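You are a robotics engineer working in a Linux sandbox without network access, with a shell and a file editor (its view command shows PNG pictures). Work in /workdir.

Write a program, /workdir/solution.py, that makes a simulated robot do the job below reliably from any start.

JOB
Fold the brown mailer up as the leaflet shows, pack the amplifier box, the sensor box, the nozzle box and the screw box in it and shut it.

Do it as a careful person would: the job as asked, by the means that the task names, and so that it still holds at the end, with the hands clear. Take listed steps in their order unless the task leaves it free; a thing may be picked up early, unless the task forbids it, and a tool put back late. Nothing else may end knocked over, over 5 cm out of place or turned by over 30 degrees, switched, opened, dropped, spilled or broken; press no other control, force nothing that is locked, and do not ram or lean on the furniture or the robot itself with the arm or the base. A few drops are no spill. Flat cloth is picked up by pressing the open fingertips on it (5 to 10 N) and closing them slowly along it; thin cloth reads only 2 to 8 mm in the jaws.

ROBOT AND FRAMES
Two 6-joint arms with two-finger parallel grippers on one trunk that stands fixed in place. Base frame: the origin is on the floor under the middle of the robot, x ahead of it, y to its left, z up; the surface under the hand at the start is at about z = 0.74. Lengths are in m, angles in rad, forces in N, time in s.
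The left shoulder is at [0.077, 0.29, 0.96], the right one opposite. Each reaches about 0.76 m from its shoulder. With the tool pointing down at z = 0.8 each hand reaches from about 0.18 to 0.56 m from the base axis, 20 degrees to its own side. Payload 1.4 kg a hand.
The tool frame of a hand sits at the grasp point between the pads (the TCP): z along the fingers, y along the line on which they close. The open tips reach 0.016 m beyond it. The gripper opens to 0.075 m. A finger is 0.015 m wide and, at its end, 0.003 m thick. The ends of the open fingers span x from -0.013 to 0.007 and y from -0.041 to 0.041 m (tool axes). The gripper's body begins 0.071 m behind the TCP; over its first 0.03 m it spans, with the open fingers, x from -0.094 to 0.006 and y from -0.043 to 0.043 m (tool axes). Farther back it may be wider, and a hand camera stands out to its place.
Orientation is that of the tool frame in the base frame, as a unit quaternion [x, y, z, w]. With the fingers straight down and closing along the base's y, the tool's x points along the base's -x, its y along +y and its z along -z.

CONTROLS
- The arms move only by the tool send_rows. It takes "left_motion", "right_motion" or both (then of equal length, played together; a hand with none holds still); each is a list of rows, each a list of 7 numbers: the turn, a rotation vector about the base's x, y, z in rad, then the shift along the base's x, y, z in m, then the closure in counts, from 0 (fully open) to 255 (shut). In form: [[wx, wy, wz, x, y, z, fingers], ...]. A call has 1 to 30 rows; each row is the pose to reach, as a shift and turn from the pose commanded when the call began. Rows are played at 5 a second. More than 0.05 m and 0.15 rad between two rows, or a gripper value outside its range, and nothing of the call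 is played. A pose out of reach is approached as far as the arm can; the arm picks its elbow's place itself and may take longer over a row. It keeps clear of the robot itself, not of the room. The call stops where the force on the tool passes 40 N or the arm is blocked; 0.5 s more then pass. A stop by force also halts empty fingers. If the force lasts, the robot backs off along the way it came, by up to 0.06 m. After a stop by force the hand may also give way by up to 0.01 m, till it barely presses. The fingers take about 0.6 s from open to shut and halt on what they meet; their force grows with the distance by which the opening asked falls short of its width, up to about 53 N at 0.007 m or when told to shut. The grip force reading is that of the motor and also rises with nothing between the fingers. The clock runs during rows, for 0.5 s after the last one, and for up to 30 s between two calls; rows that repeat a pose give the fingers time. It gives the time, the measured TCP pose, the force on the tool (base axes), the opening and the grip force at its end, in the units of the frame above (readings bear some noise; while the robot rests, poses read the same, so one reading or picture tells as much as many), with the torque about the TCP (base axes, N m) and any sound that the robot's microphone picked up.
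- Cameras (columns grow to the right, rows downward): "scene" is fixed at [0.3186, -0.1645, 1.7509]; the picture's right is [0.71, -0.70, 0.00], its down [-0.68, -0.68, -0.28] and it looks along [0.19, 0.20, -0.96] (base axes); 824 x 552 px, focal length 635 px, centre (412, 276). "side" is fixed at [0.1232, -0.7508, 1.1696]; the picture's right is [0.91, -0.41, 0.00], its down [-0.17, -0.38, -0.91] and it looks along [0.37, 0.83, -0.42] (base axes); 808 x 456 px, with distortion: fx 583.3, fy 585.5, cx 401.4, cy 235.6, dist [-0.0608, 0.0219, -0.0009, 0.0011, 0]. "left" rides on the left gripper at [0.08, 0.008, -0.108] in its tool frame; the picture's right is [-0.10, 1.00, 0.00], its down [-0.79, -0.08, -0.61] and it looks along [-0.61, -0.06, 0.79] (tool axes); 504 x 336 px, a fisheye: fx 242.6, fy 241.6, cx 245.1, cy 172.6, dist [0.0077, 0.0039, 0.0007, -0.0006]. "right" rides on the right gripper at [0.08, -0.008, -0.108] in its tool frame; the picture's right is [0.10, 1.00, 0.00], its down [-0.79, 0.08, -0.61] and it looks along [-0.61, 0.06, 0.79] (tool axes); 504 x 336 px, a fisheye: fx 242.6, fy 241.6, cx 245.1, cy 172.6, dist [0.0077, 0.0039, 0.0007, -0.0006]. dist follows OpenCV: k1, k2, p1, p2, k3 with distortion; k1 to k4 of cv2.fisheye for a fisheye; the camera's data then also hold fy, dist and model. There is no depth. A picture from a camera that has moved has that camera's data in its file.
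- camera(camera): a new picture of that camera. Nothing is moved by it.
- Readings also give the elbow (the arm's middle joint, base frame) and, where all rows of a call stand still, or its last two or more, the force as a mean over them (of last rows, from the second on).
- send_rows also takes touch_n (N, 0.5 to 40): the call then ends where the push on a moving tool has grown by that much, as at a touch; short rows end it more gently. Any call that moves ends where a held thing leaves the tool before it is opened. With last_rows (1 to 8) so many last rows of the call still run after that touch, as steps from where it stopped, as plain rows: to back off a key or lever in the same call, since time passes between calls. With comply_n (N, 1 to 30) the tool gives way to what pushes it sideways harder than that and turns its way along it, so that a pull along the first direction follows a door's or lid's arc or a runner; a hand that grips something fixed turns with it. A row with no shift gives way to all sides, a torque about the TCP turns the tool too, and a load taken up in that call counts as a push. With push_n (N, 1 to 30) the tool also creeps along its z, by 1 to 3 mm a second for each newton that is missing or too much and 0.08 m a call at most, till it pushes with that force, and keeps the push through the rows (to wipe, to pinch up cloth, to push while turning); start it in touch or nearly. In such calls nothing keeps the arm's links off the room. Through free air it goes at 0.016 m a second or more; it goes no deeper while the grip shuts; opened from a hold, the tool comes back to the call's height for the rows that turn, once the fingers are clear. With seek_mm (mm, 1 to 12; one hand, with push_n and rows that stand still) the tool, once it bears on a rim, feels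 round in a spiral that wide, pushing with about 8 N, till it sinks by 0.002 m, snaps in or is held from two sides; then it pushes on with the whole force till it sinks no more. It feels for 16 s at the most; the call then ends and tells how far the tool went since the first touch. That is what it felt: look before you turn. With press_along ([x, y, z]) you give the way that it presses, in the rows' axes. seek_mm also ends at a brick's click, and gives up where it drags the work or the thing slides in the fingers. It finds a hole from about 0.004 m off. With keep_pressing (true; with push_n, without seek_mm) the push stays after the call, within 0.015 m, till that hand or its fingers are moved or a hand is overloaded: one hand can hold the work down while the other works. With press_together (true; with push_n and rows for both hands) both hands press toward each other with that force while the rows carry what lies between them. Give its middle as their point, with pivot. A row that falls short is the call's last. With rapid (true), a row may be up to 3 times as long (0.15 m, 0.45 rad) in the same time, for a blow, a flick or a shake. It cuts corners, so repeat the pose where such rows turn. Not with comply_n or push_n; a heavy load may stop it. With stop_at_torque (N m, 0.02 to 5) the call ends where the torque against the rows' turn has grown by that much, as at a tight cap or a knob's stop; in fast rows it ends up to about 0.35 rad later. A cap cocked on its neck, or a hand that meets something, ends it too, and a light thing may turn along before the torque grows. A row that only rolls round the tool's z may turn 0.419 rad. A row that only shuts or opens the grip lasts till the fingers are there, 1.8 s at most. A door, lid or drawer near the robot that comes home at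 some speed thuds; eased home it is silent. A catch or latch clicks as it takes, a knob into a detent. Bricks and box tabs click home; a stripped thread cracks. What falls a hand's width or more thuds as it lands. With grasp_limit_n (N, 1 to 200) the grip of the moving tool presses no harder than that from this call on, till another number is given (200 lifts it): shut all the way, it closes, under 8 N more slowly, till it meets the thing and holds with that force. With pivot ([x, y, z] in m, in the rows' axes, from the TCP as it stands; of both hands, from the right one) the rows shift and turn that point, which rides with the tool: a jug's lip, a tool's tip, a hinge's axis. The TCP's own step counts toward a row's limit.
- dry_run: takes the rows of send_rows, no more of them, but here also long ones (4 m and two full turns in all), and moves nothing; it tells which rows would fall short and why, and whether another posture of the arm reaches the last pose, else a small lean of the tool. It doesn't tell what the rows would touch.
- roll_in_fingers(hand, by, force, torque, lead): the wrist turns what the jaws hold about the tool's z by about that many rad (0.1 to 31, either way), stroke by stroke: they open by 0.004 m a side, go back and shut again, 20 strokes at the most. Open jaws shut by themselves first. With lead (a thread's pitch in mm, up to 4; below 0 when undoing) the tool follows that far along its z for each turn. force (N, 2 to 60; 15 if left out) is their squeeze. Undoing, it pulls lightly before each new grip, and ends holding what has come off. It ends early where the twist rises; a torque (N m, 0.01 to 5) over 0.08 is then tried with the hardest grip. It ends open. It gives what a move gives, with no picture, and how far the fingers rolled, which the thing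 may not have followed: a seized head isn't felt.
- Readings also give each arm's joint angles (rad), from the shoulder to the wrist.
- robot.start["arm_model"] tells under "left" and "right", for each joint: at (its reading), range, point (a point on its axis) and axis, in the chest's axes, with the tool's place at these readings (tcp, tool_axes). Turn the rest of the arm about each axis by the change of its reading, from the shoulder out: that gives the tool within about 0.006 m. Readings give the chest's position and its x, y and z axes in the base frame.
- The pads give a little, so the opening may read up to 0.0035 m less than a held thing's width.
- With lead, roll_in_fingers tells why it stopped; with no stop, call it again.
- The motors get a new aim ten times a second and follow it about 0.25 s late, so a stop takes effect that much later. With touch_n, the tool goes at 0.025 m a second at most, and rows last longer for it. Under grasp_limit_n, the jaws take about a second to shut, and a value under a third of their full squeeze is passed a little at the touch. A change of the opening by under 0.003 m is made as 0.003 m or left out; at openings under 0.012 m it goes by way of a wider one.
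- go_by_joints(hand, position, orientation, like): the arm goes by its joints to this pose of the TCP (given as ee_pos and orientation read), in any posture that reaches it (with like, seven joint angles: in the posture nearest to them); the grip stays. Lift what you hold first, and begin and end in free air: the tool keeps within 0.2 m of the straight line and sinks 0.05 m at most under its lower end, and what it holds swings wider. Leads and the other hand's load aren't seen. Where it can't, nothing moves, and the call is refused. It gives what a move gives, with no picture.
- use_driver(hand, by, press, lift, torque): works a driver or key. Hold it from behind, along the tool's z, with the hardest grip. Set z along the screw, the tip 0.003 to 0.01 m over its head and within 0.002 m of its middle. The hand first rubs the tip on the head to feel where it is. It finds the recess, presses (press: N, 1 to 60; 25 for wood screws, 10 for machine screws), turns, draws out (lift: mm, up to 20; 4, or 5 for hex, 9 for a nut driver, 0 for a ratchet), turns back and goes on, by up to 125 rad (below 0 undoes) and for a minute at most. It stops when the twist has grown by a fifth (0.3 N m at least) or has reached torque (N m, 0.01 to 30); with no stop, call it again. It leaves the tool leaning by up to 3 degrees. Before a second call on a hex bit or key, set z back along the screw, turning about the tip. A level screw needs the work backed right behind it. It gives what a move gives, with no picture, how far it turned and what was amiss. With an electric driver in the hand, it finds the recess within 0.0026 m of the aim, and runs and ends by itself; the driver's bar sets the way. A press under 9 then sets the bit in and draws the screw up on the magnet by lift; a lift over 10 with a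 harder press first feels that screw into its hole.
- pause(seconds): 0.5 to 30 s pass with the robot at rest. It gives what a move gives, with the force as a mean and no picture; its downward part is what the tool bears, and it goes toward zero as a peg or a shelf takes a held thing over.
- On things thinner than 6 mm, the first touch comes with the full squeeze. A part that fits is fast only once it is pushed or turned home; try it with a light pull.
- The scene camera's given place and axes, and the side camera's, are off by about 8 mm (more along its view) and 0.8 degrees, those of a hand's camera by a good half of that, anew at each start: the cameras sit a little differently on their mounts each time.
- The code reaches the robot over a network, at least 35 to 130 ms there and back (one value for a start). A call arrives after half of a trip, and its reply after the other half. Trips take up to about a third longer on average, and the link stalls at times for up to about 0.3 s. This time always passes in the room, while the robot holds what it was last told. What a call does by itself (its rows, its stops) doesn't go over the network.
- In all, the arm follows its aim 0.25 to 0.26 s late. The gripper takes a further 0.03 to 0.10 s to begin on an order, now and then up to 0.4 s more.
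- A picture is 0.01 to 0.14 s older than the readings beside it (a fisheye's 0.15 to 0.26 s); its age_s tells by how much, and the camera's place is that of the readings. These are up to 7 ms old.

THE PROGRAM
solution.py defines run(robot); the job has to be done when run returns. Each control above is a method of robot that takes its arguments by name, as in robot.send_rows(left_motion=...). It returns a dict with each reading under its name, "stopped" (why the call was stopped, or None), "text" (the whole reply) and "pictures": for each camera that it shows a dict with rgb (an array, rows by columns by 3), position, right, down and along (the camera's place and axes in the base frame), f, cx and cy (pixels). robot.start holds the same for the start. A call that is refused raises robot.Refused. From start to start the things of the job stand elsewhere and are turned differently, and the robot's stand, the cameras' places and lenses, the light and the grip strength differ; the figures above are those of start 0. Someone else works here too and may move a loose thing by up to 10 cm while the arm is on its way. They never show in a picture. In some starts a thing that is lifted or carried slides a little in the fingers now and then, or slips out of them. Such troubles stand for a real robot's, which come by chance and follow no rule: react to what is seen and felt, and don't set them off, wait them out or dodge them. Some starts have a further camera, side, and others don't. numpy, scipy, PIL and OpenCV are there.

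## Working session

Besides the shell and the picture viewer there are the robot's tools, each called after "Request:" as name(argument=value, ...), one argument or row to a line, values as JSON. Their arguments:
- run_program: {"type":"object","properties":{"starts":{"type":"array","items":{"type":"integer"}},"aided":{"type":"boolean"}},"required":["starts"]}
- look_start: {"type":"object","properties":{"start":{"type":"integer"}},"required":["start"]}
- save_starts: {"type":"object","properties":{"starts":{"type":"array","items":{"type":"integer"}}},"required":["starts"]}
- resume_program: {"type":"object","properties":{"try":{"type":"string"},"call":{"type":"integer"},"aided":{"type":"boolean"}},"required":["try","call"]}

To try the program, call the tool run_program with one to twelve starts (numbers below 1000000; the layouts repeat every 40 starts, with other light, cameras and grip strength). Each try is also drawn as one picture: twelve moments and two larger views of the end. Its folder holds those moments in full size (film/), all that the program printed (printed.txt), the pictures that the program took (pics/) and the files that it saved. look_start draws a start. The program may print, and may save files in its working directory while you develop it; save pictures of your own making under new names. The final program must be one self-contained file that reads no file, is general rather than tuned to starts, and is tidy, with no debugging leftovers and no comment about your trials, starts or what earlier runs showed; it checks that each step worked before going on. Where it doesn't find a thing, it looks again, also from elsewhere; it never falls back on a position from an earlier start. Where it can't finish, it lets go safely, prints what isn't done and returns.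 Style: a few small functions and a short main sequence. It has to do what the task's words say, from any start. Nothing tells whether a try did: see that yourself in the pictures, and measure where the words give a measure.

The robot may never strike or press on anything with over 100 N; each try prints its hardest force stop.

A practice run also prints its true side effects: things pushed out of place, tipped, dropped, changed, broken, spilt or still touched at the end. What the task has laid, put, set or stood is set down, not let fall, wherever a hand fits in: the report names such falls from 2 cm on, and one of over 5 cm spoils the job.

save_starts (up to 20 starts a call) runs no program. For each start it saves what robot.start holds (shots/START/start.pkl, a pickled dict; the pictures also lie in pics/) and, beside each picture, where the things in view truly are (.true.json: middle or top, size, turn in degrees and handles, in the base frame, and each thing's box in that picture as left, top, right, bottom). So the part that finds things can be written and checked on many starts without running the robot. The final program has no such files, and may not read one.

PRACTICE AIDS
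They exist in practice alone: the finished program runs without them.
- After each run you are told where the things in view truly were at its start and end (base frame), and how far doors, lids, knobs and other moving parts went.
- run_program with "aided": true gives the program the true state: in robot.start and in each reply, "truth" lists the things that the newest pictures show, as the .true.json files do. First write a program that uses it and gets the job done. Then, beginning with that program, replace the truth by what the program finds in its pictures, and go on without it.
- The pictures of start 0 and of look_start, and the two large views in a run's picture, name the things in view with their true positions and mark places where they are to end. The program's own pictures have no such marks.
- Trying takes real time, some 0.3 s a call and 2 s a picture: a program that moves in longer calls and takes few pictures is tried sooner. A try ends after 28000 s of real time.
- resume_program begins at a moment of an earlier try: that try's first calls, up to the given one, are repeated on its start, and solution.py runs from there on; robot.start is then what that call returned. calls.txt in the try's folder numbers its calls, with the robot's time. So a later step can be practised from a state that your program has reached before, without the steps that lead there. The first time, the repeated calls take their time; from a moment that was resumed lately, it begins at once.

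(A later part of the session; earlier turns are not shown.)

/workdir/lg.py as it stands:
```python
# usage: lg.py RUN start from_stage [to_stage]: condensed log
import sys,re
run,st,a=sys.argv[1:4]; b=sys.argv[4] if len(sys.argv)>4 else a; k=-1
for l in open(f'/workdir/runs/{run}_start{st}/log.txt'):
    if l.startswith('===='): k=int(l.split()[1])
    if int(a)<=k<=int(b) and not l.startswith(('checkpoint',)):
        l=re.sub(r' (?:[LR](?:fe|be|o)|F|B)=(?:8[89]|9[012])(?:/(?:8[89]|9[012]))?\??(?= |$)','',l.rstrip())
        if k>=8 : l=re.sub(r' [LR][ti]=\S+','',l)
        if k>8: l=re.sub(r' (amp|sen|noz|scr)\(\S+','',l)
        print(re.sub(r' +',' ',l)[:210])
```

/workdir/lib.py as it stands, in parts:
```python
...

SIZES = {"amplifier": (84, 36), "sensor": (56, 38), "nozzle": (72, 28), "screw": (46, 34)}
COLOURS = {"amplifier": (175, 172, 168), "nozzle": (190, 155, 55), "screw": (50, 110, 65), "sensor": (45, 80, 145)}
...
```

```bash
cd /workdir && for r in runs/091_start* runs/085_start*; do echo "$r: $(awk '/^====/{st=$3} /STOP|TXT/{ if ($0 !~ /click/ && $0 !~ /TXT.*stopped/) {s=$0; gsub(/send_rows stopped in row /,"",s); gsub(/out of reach, approached as far as the arm can/,"OOR",s); gsub(/the arm can.t take that pose from this posture/,"pose",s); print st ":" substr(s,3,120)}}' $r/log.txt | sed 's/; the command.*//; s/the held thing left the tool/LEFT/; s/(1 is at the shoulder)//; s/the force on the tool/F/' | grep -v 'LEFT' | cut -c1-130 | head -8)"; done; for r in runs/091_start*; do awk '/^====/{st=$3} /left the tool/{print st}' $r/log.txt; done | sort | uniq -c
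```

```text
runs/091_start0: raise_front:STOP 174 6 (right hand): F passed its limit at 40
runs/091_start10: 
runs/091_start11: roll_right:STOP 240 3 (left hand): F passed its limit at 40 
roll_right:STOP 243 4 (right hand): F passed its limit at 40
runs/091_start2: lay_sideways:TXT 121 ['left hand OOR: row 3 (row 3: the arm would meet the other arm; short by 0.009 m and 0.0 rad)']
runs/091_start3: 
runs/091_start4: roll_right:STOP 227 4 (right hand): F passed its limit at 42
roll_right:STOP 230 3 (right hand): F passed its limit at 40
roll_right:STOP 232 5 (right hand): F passed its limit at 40
roll_right:STOP 238 5 (right hand): the arm was blocked (hand on something outsi
runs/091_start6: 
runs/091_start9: lay_sideways:STOP 120 26 (right hand): F passed its limit at 4
raise_front:STOP 167 4 (left hand): F passed its limit at 40 
runs/085_start0: roll_right:STOP 207 3 (left hand): F passed its limit at 40 
runs/085_start1: roll_left:STOP 229 8 (left hand): F passed its limit at 40 
roll_left:STOP 230 8 (left hand): F passed its limit at 42 
runs/085_start2: 
runs/085_start3: 
runs/085_start4: roll_right:STOP 217 16 (right hand): F passed its limit at 4
roll_right:STOP 218 10 (right hand): F passed its limit at 4
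runs/085_start5: roll_left:STOP 222 3 (left hand): F passed its limit at 40 
shut:STOP 329 14 (left hand): F passed its limit at 40
runs/085_start6: 
runs/085_start8: roll_right:STOP 217 3 (right hand): F passed its limit at 40
```

```bash
cd /workdir && for r in runs/091_start* runs/085_start* runs/084_start*; do echo "$(basename $r): $(grep 'hand sees' $r/log.txt | sed 's/ *hand sees //; s/  */ /g; s/amplifier/amp/' | tr '\n' ';')"; done | cut -c1-250; for r in runs/091_start*; do awk '/^====/{st=$3} /SEE/{ if (st=="fold_ears") print}' $r/log.txt | grep -o ' q[0-9.]*\|[LR][fb]e=[-0-9/?]*' | tr '\n' ' '; echo; done; python3 lg.py 091 10 0 0 | grep -v '^ box' | cut -c1-200 | head
```

```text
091_start0: sensor 0.84 [ 0. -1.];nozzle 0.77 [0. 0.];screw 0.85 [-1. 2.];
091_start10: amp 0.66 [-1. 2.];amp 0.75 [0. 2.];sensor 0.85 [-1. -1.];screw 0.76 [24. -3.];screw 0.76 [30. -5.];screw 0.78 [21. -2.];screw 0.81 [17. -1.];screw 0.75 [25. -4.];screw 0.75 [24. -5.];screw 0.76 [20. -5.];screw 0.76 [26. -3.];screw 0.78 [
091_start11: amp 0.62 [-3. 0.];sensor 0.81 [-1. 1.];nozzle 0.74 [0. 0.];
091_start2: amp 0.63 [-2. 2.];sensor 0.84 [1. 1.];screw 0.86 [0. 3.];
091_start3: amp 0.71 [ 1. -4.];nozzle 0.83 [-3. 2.];amp 0.60 [ 3. -3.];sensor 0.86 [-1. 1.];nozzle 0.67 [-7. 3.];screw 0.84 [0. 1.];
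091_start4: sensor 0.70 [0. 1.];nozzle 0.70 [1. 1.];screw 0.88 [ 2. -2.];
091_start6: sensor 0.85 [ 1. -2.];nozzle 0.72 [0. 1.];screw 0.90 [1. 0.];amp 0.71 [ 1. -3.];sensor 0.88 [ 1. -1.];nozzle 0.58 [2. 1.];screw 0.86 [2. 1.];
091_start9: amp 0.74 [-3. 0.];nozzle 0.74 [ 1. -3.];
085_start0: sensor 0.82 [-5. 0.];screw 0.84 [-2. 0.];amp 0.65 [-3. -3.];sensor 0.84 [-5. -2.];nozzle 0.79 [-2. -2.];screw 0.82 [12. 4.];
085_start1: sensor 0.82 [-1. -1.];amp 0.66 [-2. 3.];nozzle 0.72 [-1. 0.];amp 0.75 [-10. -1.];sensor 0.87 [-8. 0.];nozzle 0.79 [-4. 0.];screw 0.83 [-2. 1.];
085_start2: amp 0.63 [-2. 2.];sensor 0.82 [1. 4.];screw 0.84 [1. 2.];
085_start3: nozzle 0.83 [-3. -1.];nozzle 0.76 [-6. 3.];
085_start4: screw 0.86 [ 1. -6.];nozzle 0.70 [-4. 2.];sensor 0.75 [-1. 3.];
085_start5: nozzle 0.83 [-3. 1.];screw 0.85 [-4. -6.];amp 0.63 [-2. -6.];sensor 0.87 [ 3. -5.];nozzle 0.80 [-7. -2.];screw 0.81 [-4. -2.];
085_start6: nozzle 0.73 [0. 2.];screw 0.90 [1. 0.];
085_start8: screw 0.88 [-1. 2.];sensor 0.78 [-2. 3.];amp 0.57 [-4. 2.];amp 0.67 [-3. -2.];sensor 0.83 [-3. 6.];nozzle 0.73 [-1. -4.];screw 0.83 [0. 2.];screw 0.84 [1. 2.];
084_start0: screw 0.86 [2. 2.];sensor 0.79 [-9. -3.];amp 0.66 [-8. -4.];nozzle 0.77 [-2. -2.];screw 0.88 [1. 1.];
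084_start8: amp 0.58 [-3. 2.];sensor 0.79 [0. 2.];screw 0.88 [-1. 0.];amp 0.67 [-3. -1.];nozzle 0.71 [-1. -6.];nozzle 0.75 [-2. -5.];screw 0.88 [-1. 2.];sensor 0.82 [-1. 3.];


 q0.96 Lfe=90/92? Rfe=-42/-41? Lbe=90/89? Rbe=-47/-45?  q0.96 Lfe=90/92? Rfe=90/90? Lbe=90/89? Rbe=90/86? 

 q0.97 Lfe=90/88? Rfe=-16/-16? Lbe=90/84? Rbe=-44/-43?  q0.97 Lfe=90/88? Rfe=90/91? Lbe=90/84? Rbe=90/86? 
 q0.96 Lfe=90/92? Rfe=-45/-44? Lbe=90/89? Rbe=-46/-44?  q0.96 Lfe=90/92? Rfe=90/92? Lbe=89/89? Rbe=90/86? 
 q0.96 Lfe=90/90? Rfe=-13/-12? Lbe=90/87? Rbe=-46/-45?  q0.96 Lfe=90/89? Rfe=90/90? Lbe=90/87? Rbe=-66/86? 

==== 0 make_room t 75 real 214
park amplifier left [609.5 367. ]
 hand sees amplifier 0.66 [-1. 2.]
park amplifier left [609.5 367. ]
 hand sees amplifier 0.75 [0. 2.]
park sensor left [489.5 367. ]
 hand sees sensor 0.85 [-1. -1.]
park screw right [ 609.5 -313. ]
 hand sees screw 0.76 [24. -3.]
park screw right [ 609.5 -313. ]
```

```bash
cd /workdir && sed -n 1,62p src/c_vision.py; sed -n '/^def see_blank/,/^def calibrate/p' src/d_calib.py; cat lg.py; grep -h "sounds\|heard\|click" runs/091_start6/log.txt | cut -c1-150 | head -4
```

```text
# ---------------------------------------------------------------- cameras

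class View:
    """A picture with its camera's lens and pose."""

    def __init__(self, data, T=None):
        self.data, self.rgb = data, data["rgb"]
        self.given = pose(square(np.c_[data["right"], data["down"], data["along"]]), data["position"])
        self.T = self.given if T is None else T
        colour = self.rgb.astype(np.float32) + 8
        self.grey = cv2.GaussianBlur(colour.mean(2), (0, 0), 0.6)
        self.brown = cv2.GaussianBlur((colour[..., 0] - colour[..., 2]) / colour.sum(2), (0, 0), 0.7)

    def project(self, points, T=None):
        x, y, z = np.moveaxis(apply(inverse(self.T if T is None else T), points), -1, 0)
        d = self.data
        if d.get("model") == "fisheye":
            r = np.hypot(x, y) + 1e-12
            angle = np.arctan2(r, z)
            scale = angle * np.polyval(np.r_[d["dist"][::-1], 1], angle ** 2) / r
            a, b = x * scale, y * scale
        else:
            a, b = x / np.maximum(z, 0.01), y / np.maximum(z, 0.01)
            if "dist" in d:
                k1, k2, p1, p2, k3 = d["dist"]
                r2 = np.minimum(a * a + b * b, 2)
                scale = np.polyval([k3, k2, k1, 1], r2)
                a, b = (a * scale + 2 * p1 * a * b + p2 * (r2 + 2 * a * a),
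                        b * scale + p1 * (r2 + 2 * b * b) + 2 * p2 * a * b)
        return np.stack([d["cx"] + d["f"] * a, d["cy"] + d.get("fy", d["f"]) * b], -1)

    def inside(self, pixels, border=3):
        height, width = self.grey.shape
        return ((pixels > border) & (pixels < [width - border, height - border])).all(-1)

    def sample(self, image, pixels):
        return map_coordinates(image, [pixels[..., 1] - 0.5, pixels[..., 0] - 0.5], order=1, mode="nearest")

    def plan(self, image, xs, ys, z=TABLE):
        """The picture as seen from straight above, on a level plane: rows are x, columns y."""
        x, y = np.meshgrid(xs, ys, indexing="ij")
        pixels = (self.project(np.stack([x, y, np.full_like(x, z)], -1)) - 0.5).astype(np.float32)
        return cv2.remap(image, pixels[..., 0], pixels[..., 1], cv2.INTER_LINEAR)


def nudge(T, x):
    return pose(turn(x[:3]) @ T[:3, :3], T[:3, 3] + x[3:])


# ---------------------------------------------------------------- the flat blank

HALF_OUTLINE = MM * np.array([
    (-101.5, 0), (-104, 6.5), (-111.7, 9.5), (-111.7, 90), (-110, 90), (-108, 116), (-94, 140.5),
    (-61, 140.5), (-57, 136), (-57, 91.5), (-55.3, 91.5), (-55.3, 152.5), (-51.5, 153),
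    (-48.8, 214.5), (-37, 214.5), (-37, 217.5), (-21, 217.5), (-21, 214.5), (21, 214.5),
    (21, 217.5), (37, 217.5), (37, 214.5), (48.8, 214.5), (51.5, 153), (55.3, 152.5),
    (55.3, 91.5), (57, 91.5), (57, 136), (61, 140.5), (94, 140.5), (108, 116), (110, 90),
    (112, 90), (112, 83), (114.5, 83), (117, 94), (122, 104), (131, 114), (143, 123), (159, 132),
    (194, 132), (209.5, 84.5), (217, 83), (217, 78.5), (250, 78.5), (263.5, 73), (270, 58), (270, 0)])
OUTLINE = np.r_[HALF_OUTLINE, HALF_OUTLINE[-2:0:-1] * [1, -1]]


def see_blank(hands):
    """A view from the scene camera and the flat blank's pose in it."""
    for back in (0, 0.04, 0.08):
        for arm in hands.both:
            hands.jump(arm, shifted(rest_pose(arm), [-back, back * arm.side, 0]))
        scene = View(hands.picture("scene"))
        blank = find_blank(scene)
        if blank is not None:
            return scene, blank
    raise Failed("the flat mailer was not found")


def calibrate(hands):
# usage: lg.py RUN start from_stage [to_stage]: condensed log
import sys,re
run,st,a=sys.argv[1:4]; b=sys.argv[4] if len(sys.argv)>4 else a; k=-1
for l in open(f'/workdir/runs/{run}_start{st}/log.txt'):
    if l.startswith('===='): k=int(l.split()[1])
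    if int(a)<=k<=int(b) and not l.startswith(('checkpoint',)):
        l=re.sub(r' (?:[LR](?:fe|be|o)|F|B)=(?:8[89]|9[012])(?:/(?:8[89]|9[012]))?\??(?= |$)','',l.rstrip())
        if k>=8 : l=re.sub(r' [LR][ti]=\S+','',l)
        if k>8: l=re.sub(r' (amp|sen|noz|scr)\(\S+','',l)
        print(re.sub(r' +',' ',l)[:210])
  TXT 246 ['heard: click, click']
  TXT 267 ['heard: click, click']
```

```bash
cd /workdir && grep -m9 'amplifier\|STOP' runs/091_start10/log.txt | cut -c1-100; sed -n '82,104p' runs/091_start10/calls.txt | tr '\n' ';'; echo; python3 lg.py 091 6 9 9 | cut -c1-150; python3 lg.py 091 3 9 9 | grep -A2 flat | cut -c1-150;  sed -n '/^def survey/,/^def sightings/p' src/d_calib.py
```

```text
   box amplifier 0.87 [330.5 208. ]
park amplifier left [609.5 367. ]
   hand sees amplifier 0.66 [-1.  2.]
   box amplifier 0.87 [322.5 284. ]
park amplifier left [609.5 367. ]
   hand sees amplifier 0.75 [0. 2.]
   box amplifier 0.89 [607.5 364. ]
   box amplifier 0.89 [607.5 364. ]
   box amplifier 0.89 [607.5 364. ]
82 71.8 s camera;83 73.5 s go_by_joints;84 74.3 s go_by_joints;85 75.1 s go_by_joints;86 75.2 s camera;87 105.3 s camera;88 114.0 s send_rows;89 114.0 s camera;90 116.0 s send_rows;91 120.3 s send_rows;92 122.5 s send_rows;93 125.8 s send_rows;94 125.9 s camera;95 134.4 s send_rows;96 134.5 s camera;97 136.5 s send_rows;98 140.1 s send_rows;99 141.5 s send_rows;100 144.2 s send_rows;101 145.2 s send_rows;102 147.2 s send_rows;103 149.3 s send_rows;104 150.5 s send_rows;
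==== 9 fold_wings t 901 real 1367
[342] wrenched: Rw=110 lid=-21 flap=-2? | ([0.419, -0.01, 0.743], 1.0, 1)
 left tip [-54.9 50.8 43.1] goal [-52.7 49.5 47. ] F [ 0.9 1.2 14.5] w 2.3 g 54.5 rot 0.7
[346] flat: Rw=172 lid=-15 flap=-2 | ([0.423, -0.005, 0.741], 4.0, 0)
 left tip [-54.3 50.3 42.8] goal [-54.4 47.4 47. ] F [ 0.4 0.6 15.6] w 2.3 g 55.3 rot 1.9
 right tip [ 68.4 -72.8 120.1] goal [ 61.4 -57.7 111.8] F [-4.7 -8.2 4.3] w 3.1 g 43.4 rot 2.0
[350] SEE q0.98 [423.3 -6.4] 2.7 err [ 1.3 -0.4] -0.3 lid=-23/-22? Rw=90/90?
[356] wrenched: Lw=112 Rw=90? lid=-20 flap=-2 | ([0.422, -0.006, 0.742], 3.0, 0)
 right tip [-55.6 -50.9 44.2] goal [-53. -48.1 47. ] F [ 0.1 -0.3 16.4] w 2.3 g 55.2 rot 0.8
[360] flat: Lw=172 Rw=90 lid=-16 flap=-2 | ([0.427, -0.013, 0.742], -1.0, 0)
 left tip [ 68.8 76.9 119.1] goal [ 60.7 60.9 111.8] F [-8.9 8.2 3.5] w 3.1 g 48.7 rot 1.9
 right tip [-55.1 -50.5 43.8] goal [-54.6 -44.8 47. ] F [-0.9 -2.6 15.4] w 2.7 g 55.0 rot 2.3
[364] SEE q0.98 [426.8 -10.9] 0.4 err [1.8 0.1] -0.6 lid=-20/-25? Lw=91/91? Rw=90/90?
[326] flat: Rw=172 lid=-15 | ([0.402, 0.002, 0.742], 4.0, 0)
 left tip [-55.5 47.7 42.3] goal [-54.8 43.6 47. ] F [-0. 0.8 15.6] w 2.5 g 52.0 rot 1.9
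 right tip [ 69.8 -74.9 118.4] goal [ 61.1 -61.4 111.8] F [-4.2 -7.7 2.4] w 3.2 g 50.2 rot 1.8
--
[340] flat: Rw=91 lid=-15 Lw=172 | ([0.407, -0.005, 0.741], -1.0, 0)
 left tip [ 69.8 72.5 120.5] goal [ 60.2 58.5 111.8] F [-6.2 9.1 4.7] w 3.2 g 48.2 rot 2.4
 right tip [-53.8 -52.4 43.8] goal [-53.5 -48.8 47. ] F [ 0.5 -2. 15.5] w 2.9 g 51.3 rot 2.0
def survey(hands, arm, blank):
    """Look at the blank from many postures, and learn the joints' friction and the camera's place.
    Returns the joint readings and the view for each posture."""
    shots, lags = [], []
    friction, arm.friction = arm.friction, np.zeros(6)
    for T in look_poses(arm, blank):
        with suppress(hands.robot.Refused):
            hands.jump(arm, T)
            hands.pause()
            shots.append((arm.joints, View(hands.picture(arm.name))))
            lags.append(arm.goal_joints - arm.offset - arm.joints)
            nominal = inverse(arm.reading) @ shots[-1][1].given
    if len(shots) < 4:
        raise Failed(f"the {arm.name} hand cannot look at the mailer")
    arm.friction = 0.9 * (friction + 2 * np.median(np.abs(lags), 0)) / 3
    arm.lens = arm.mount = fit_lens([view for _, view in shots], nominal)
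    hands.jump(arm, rest_pose(arm))
    return shots


def sightings(arm, shots, blank):
```

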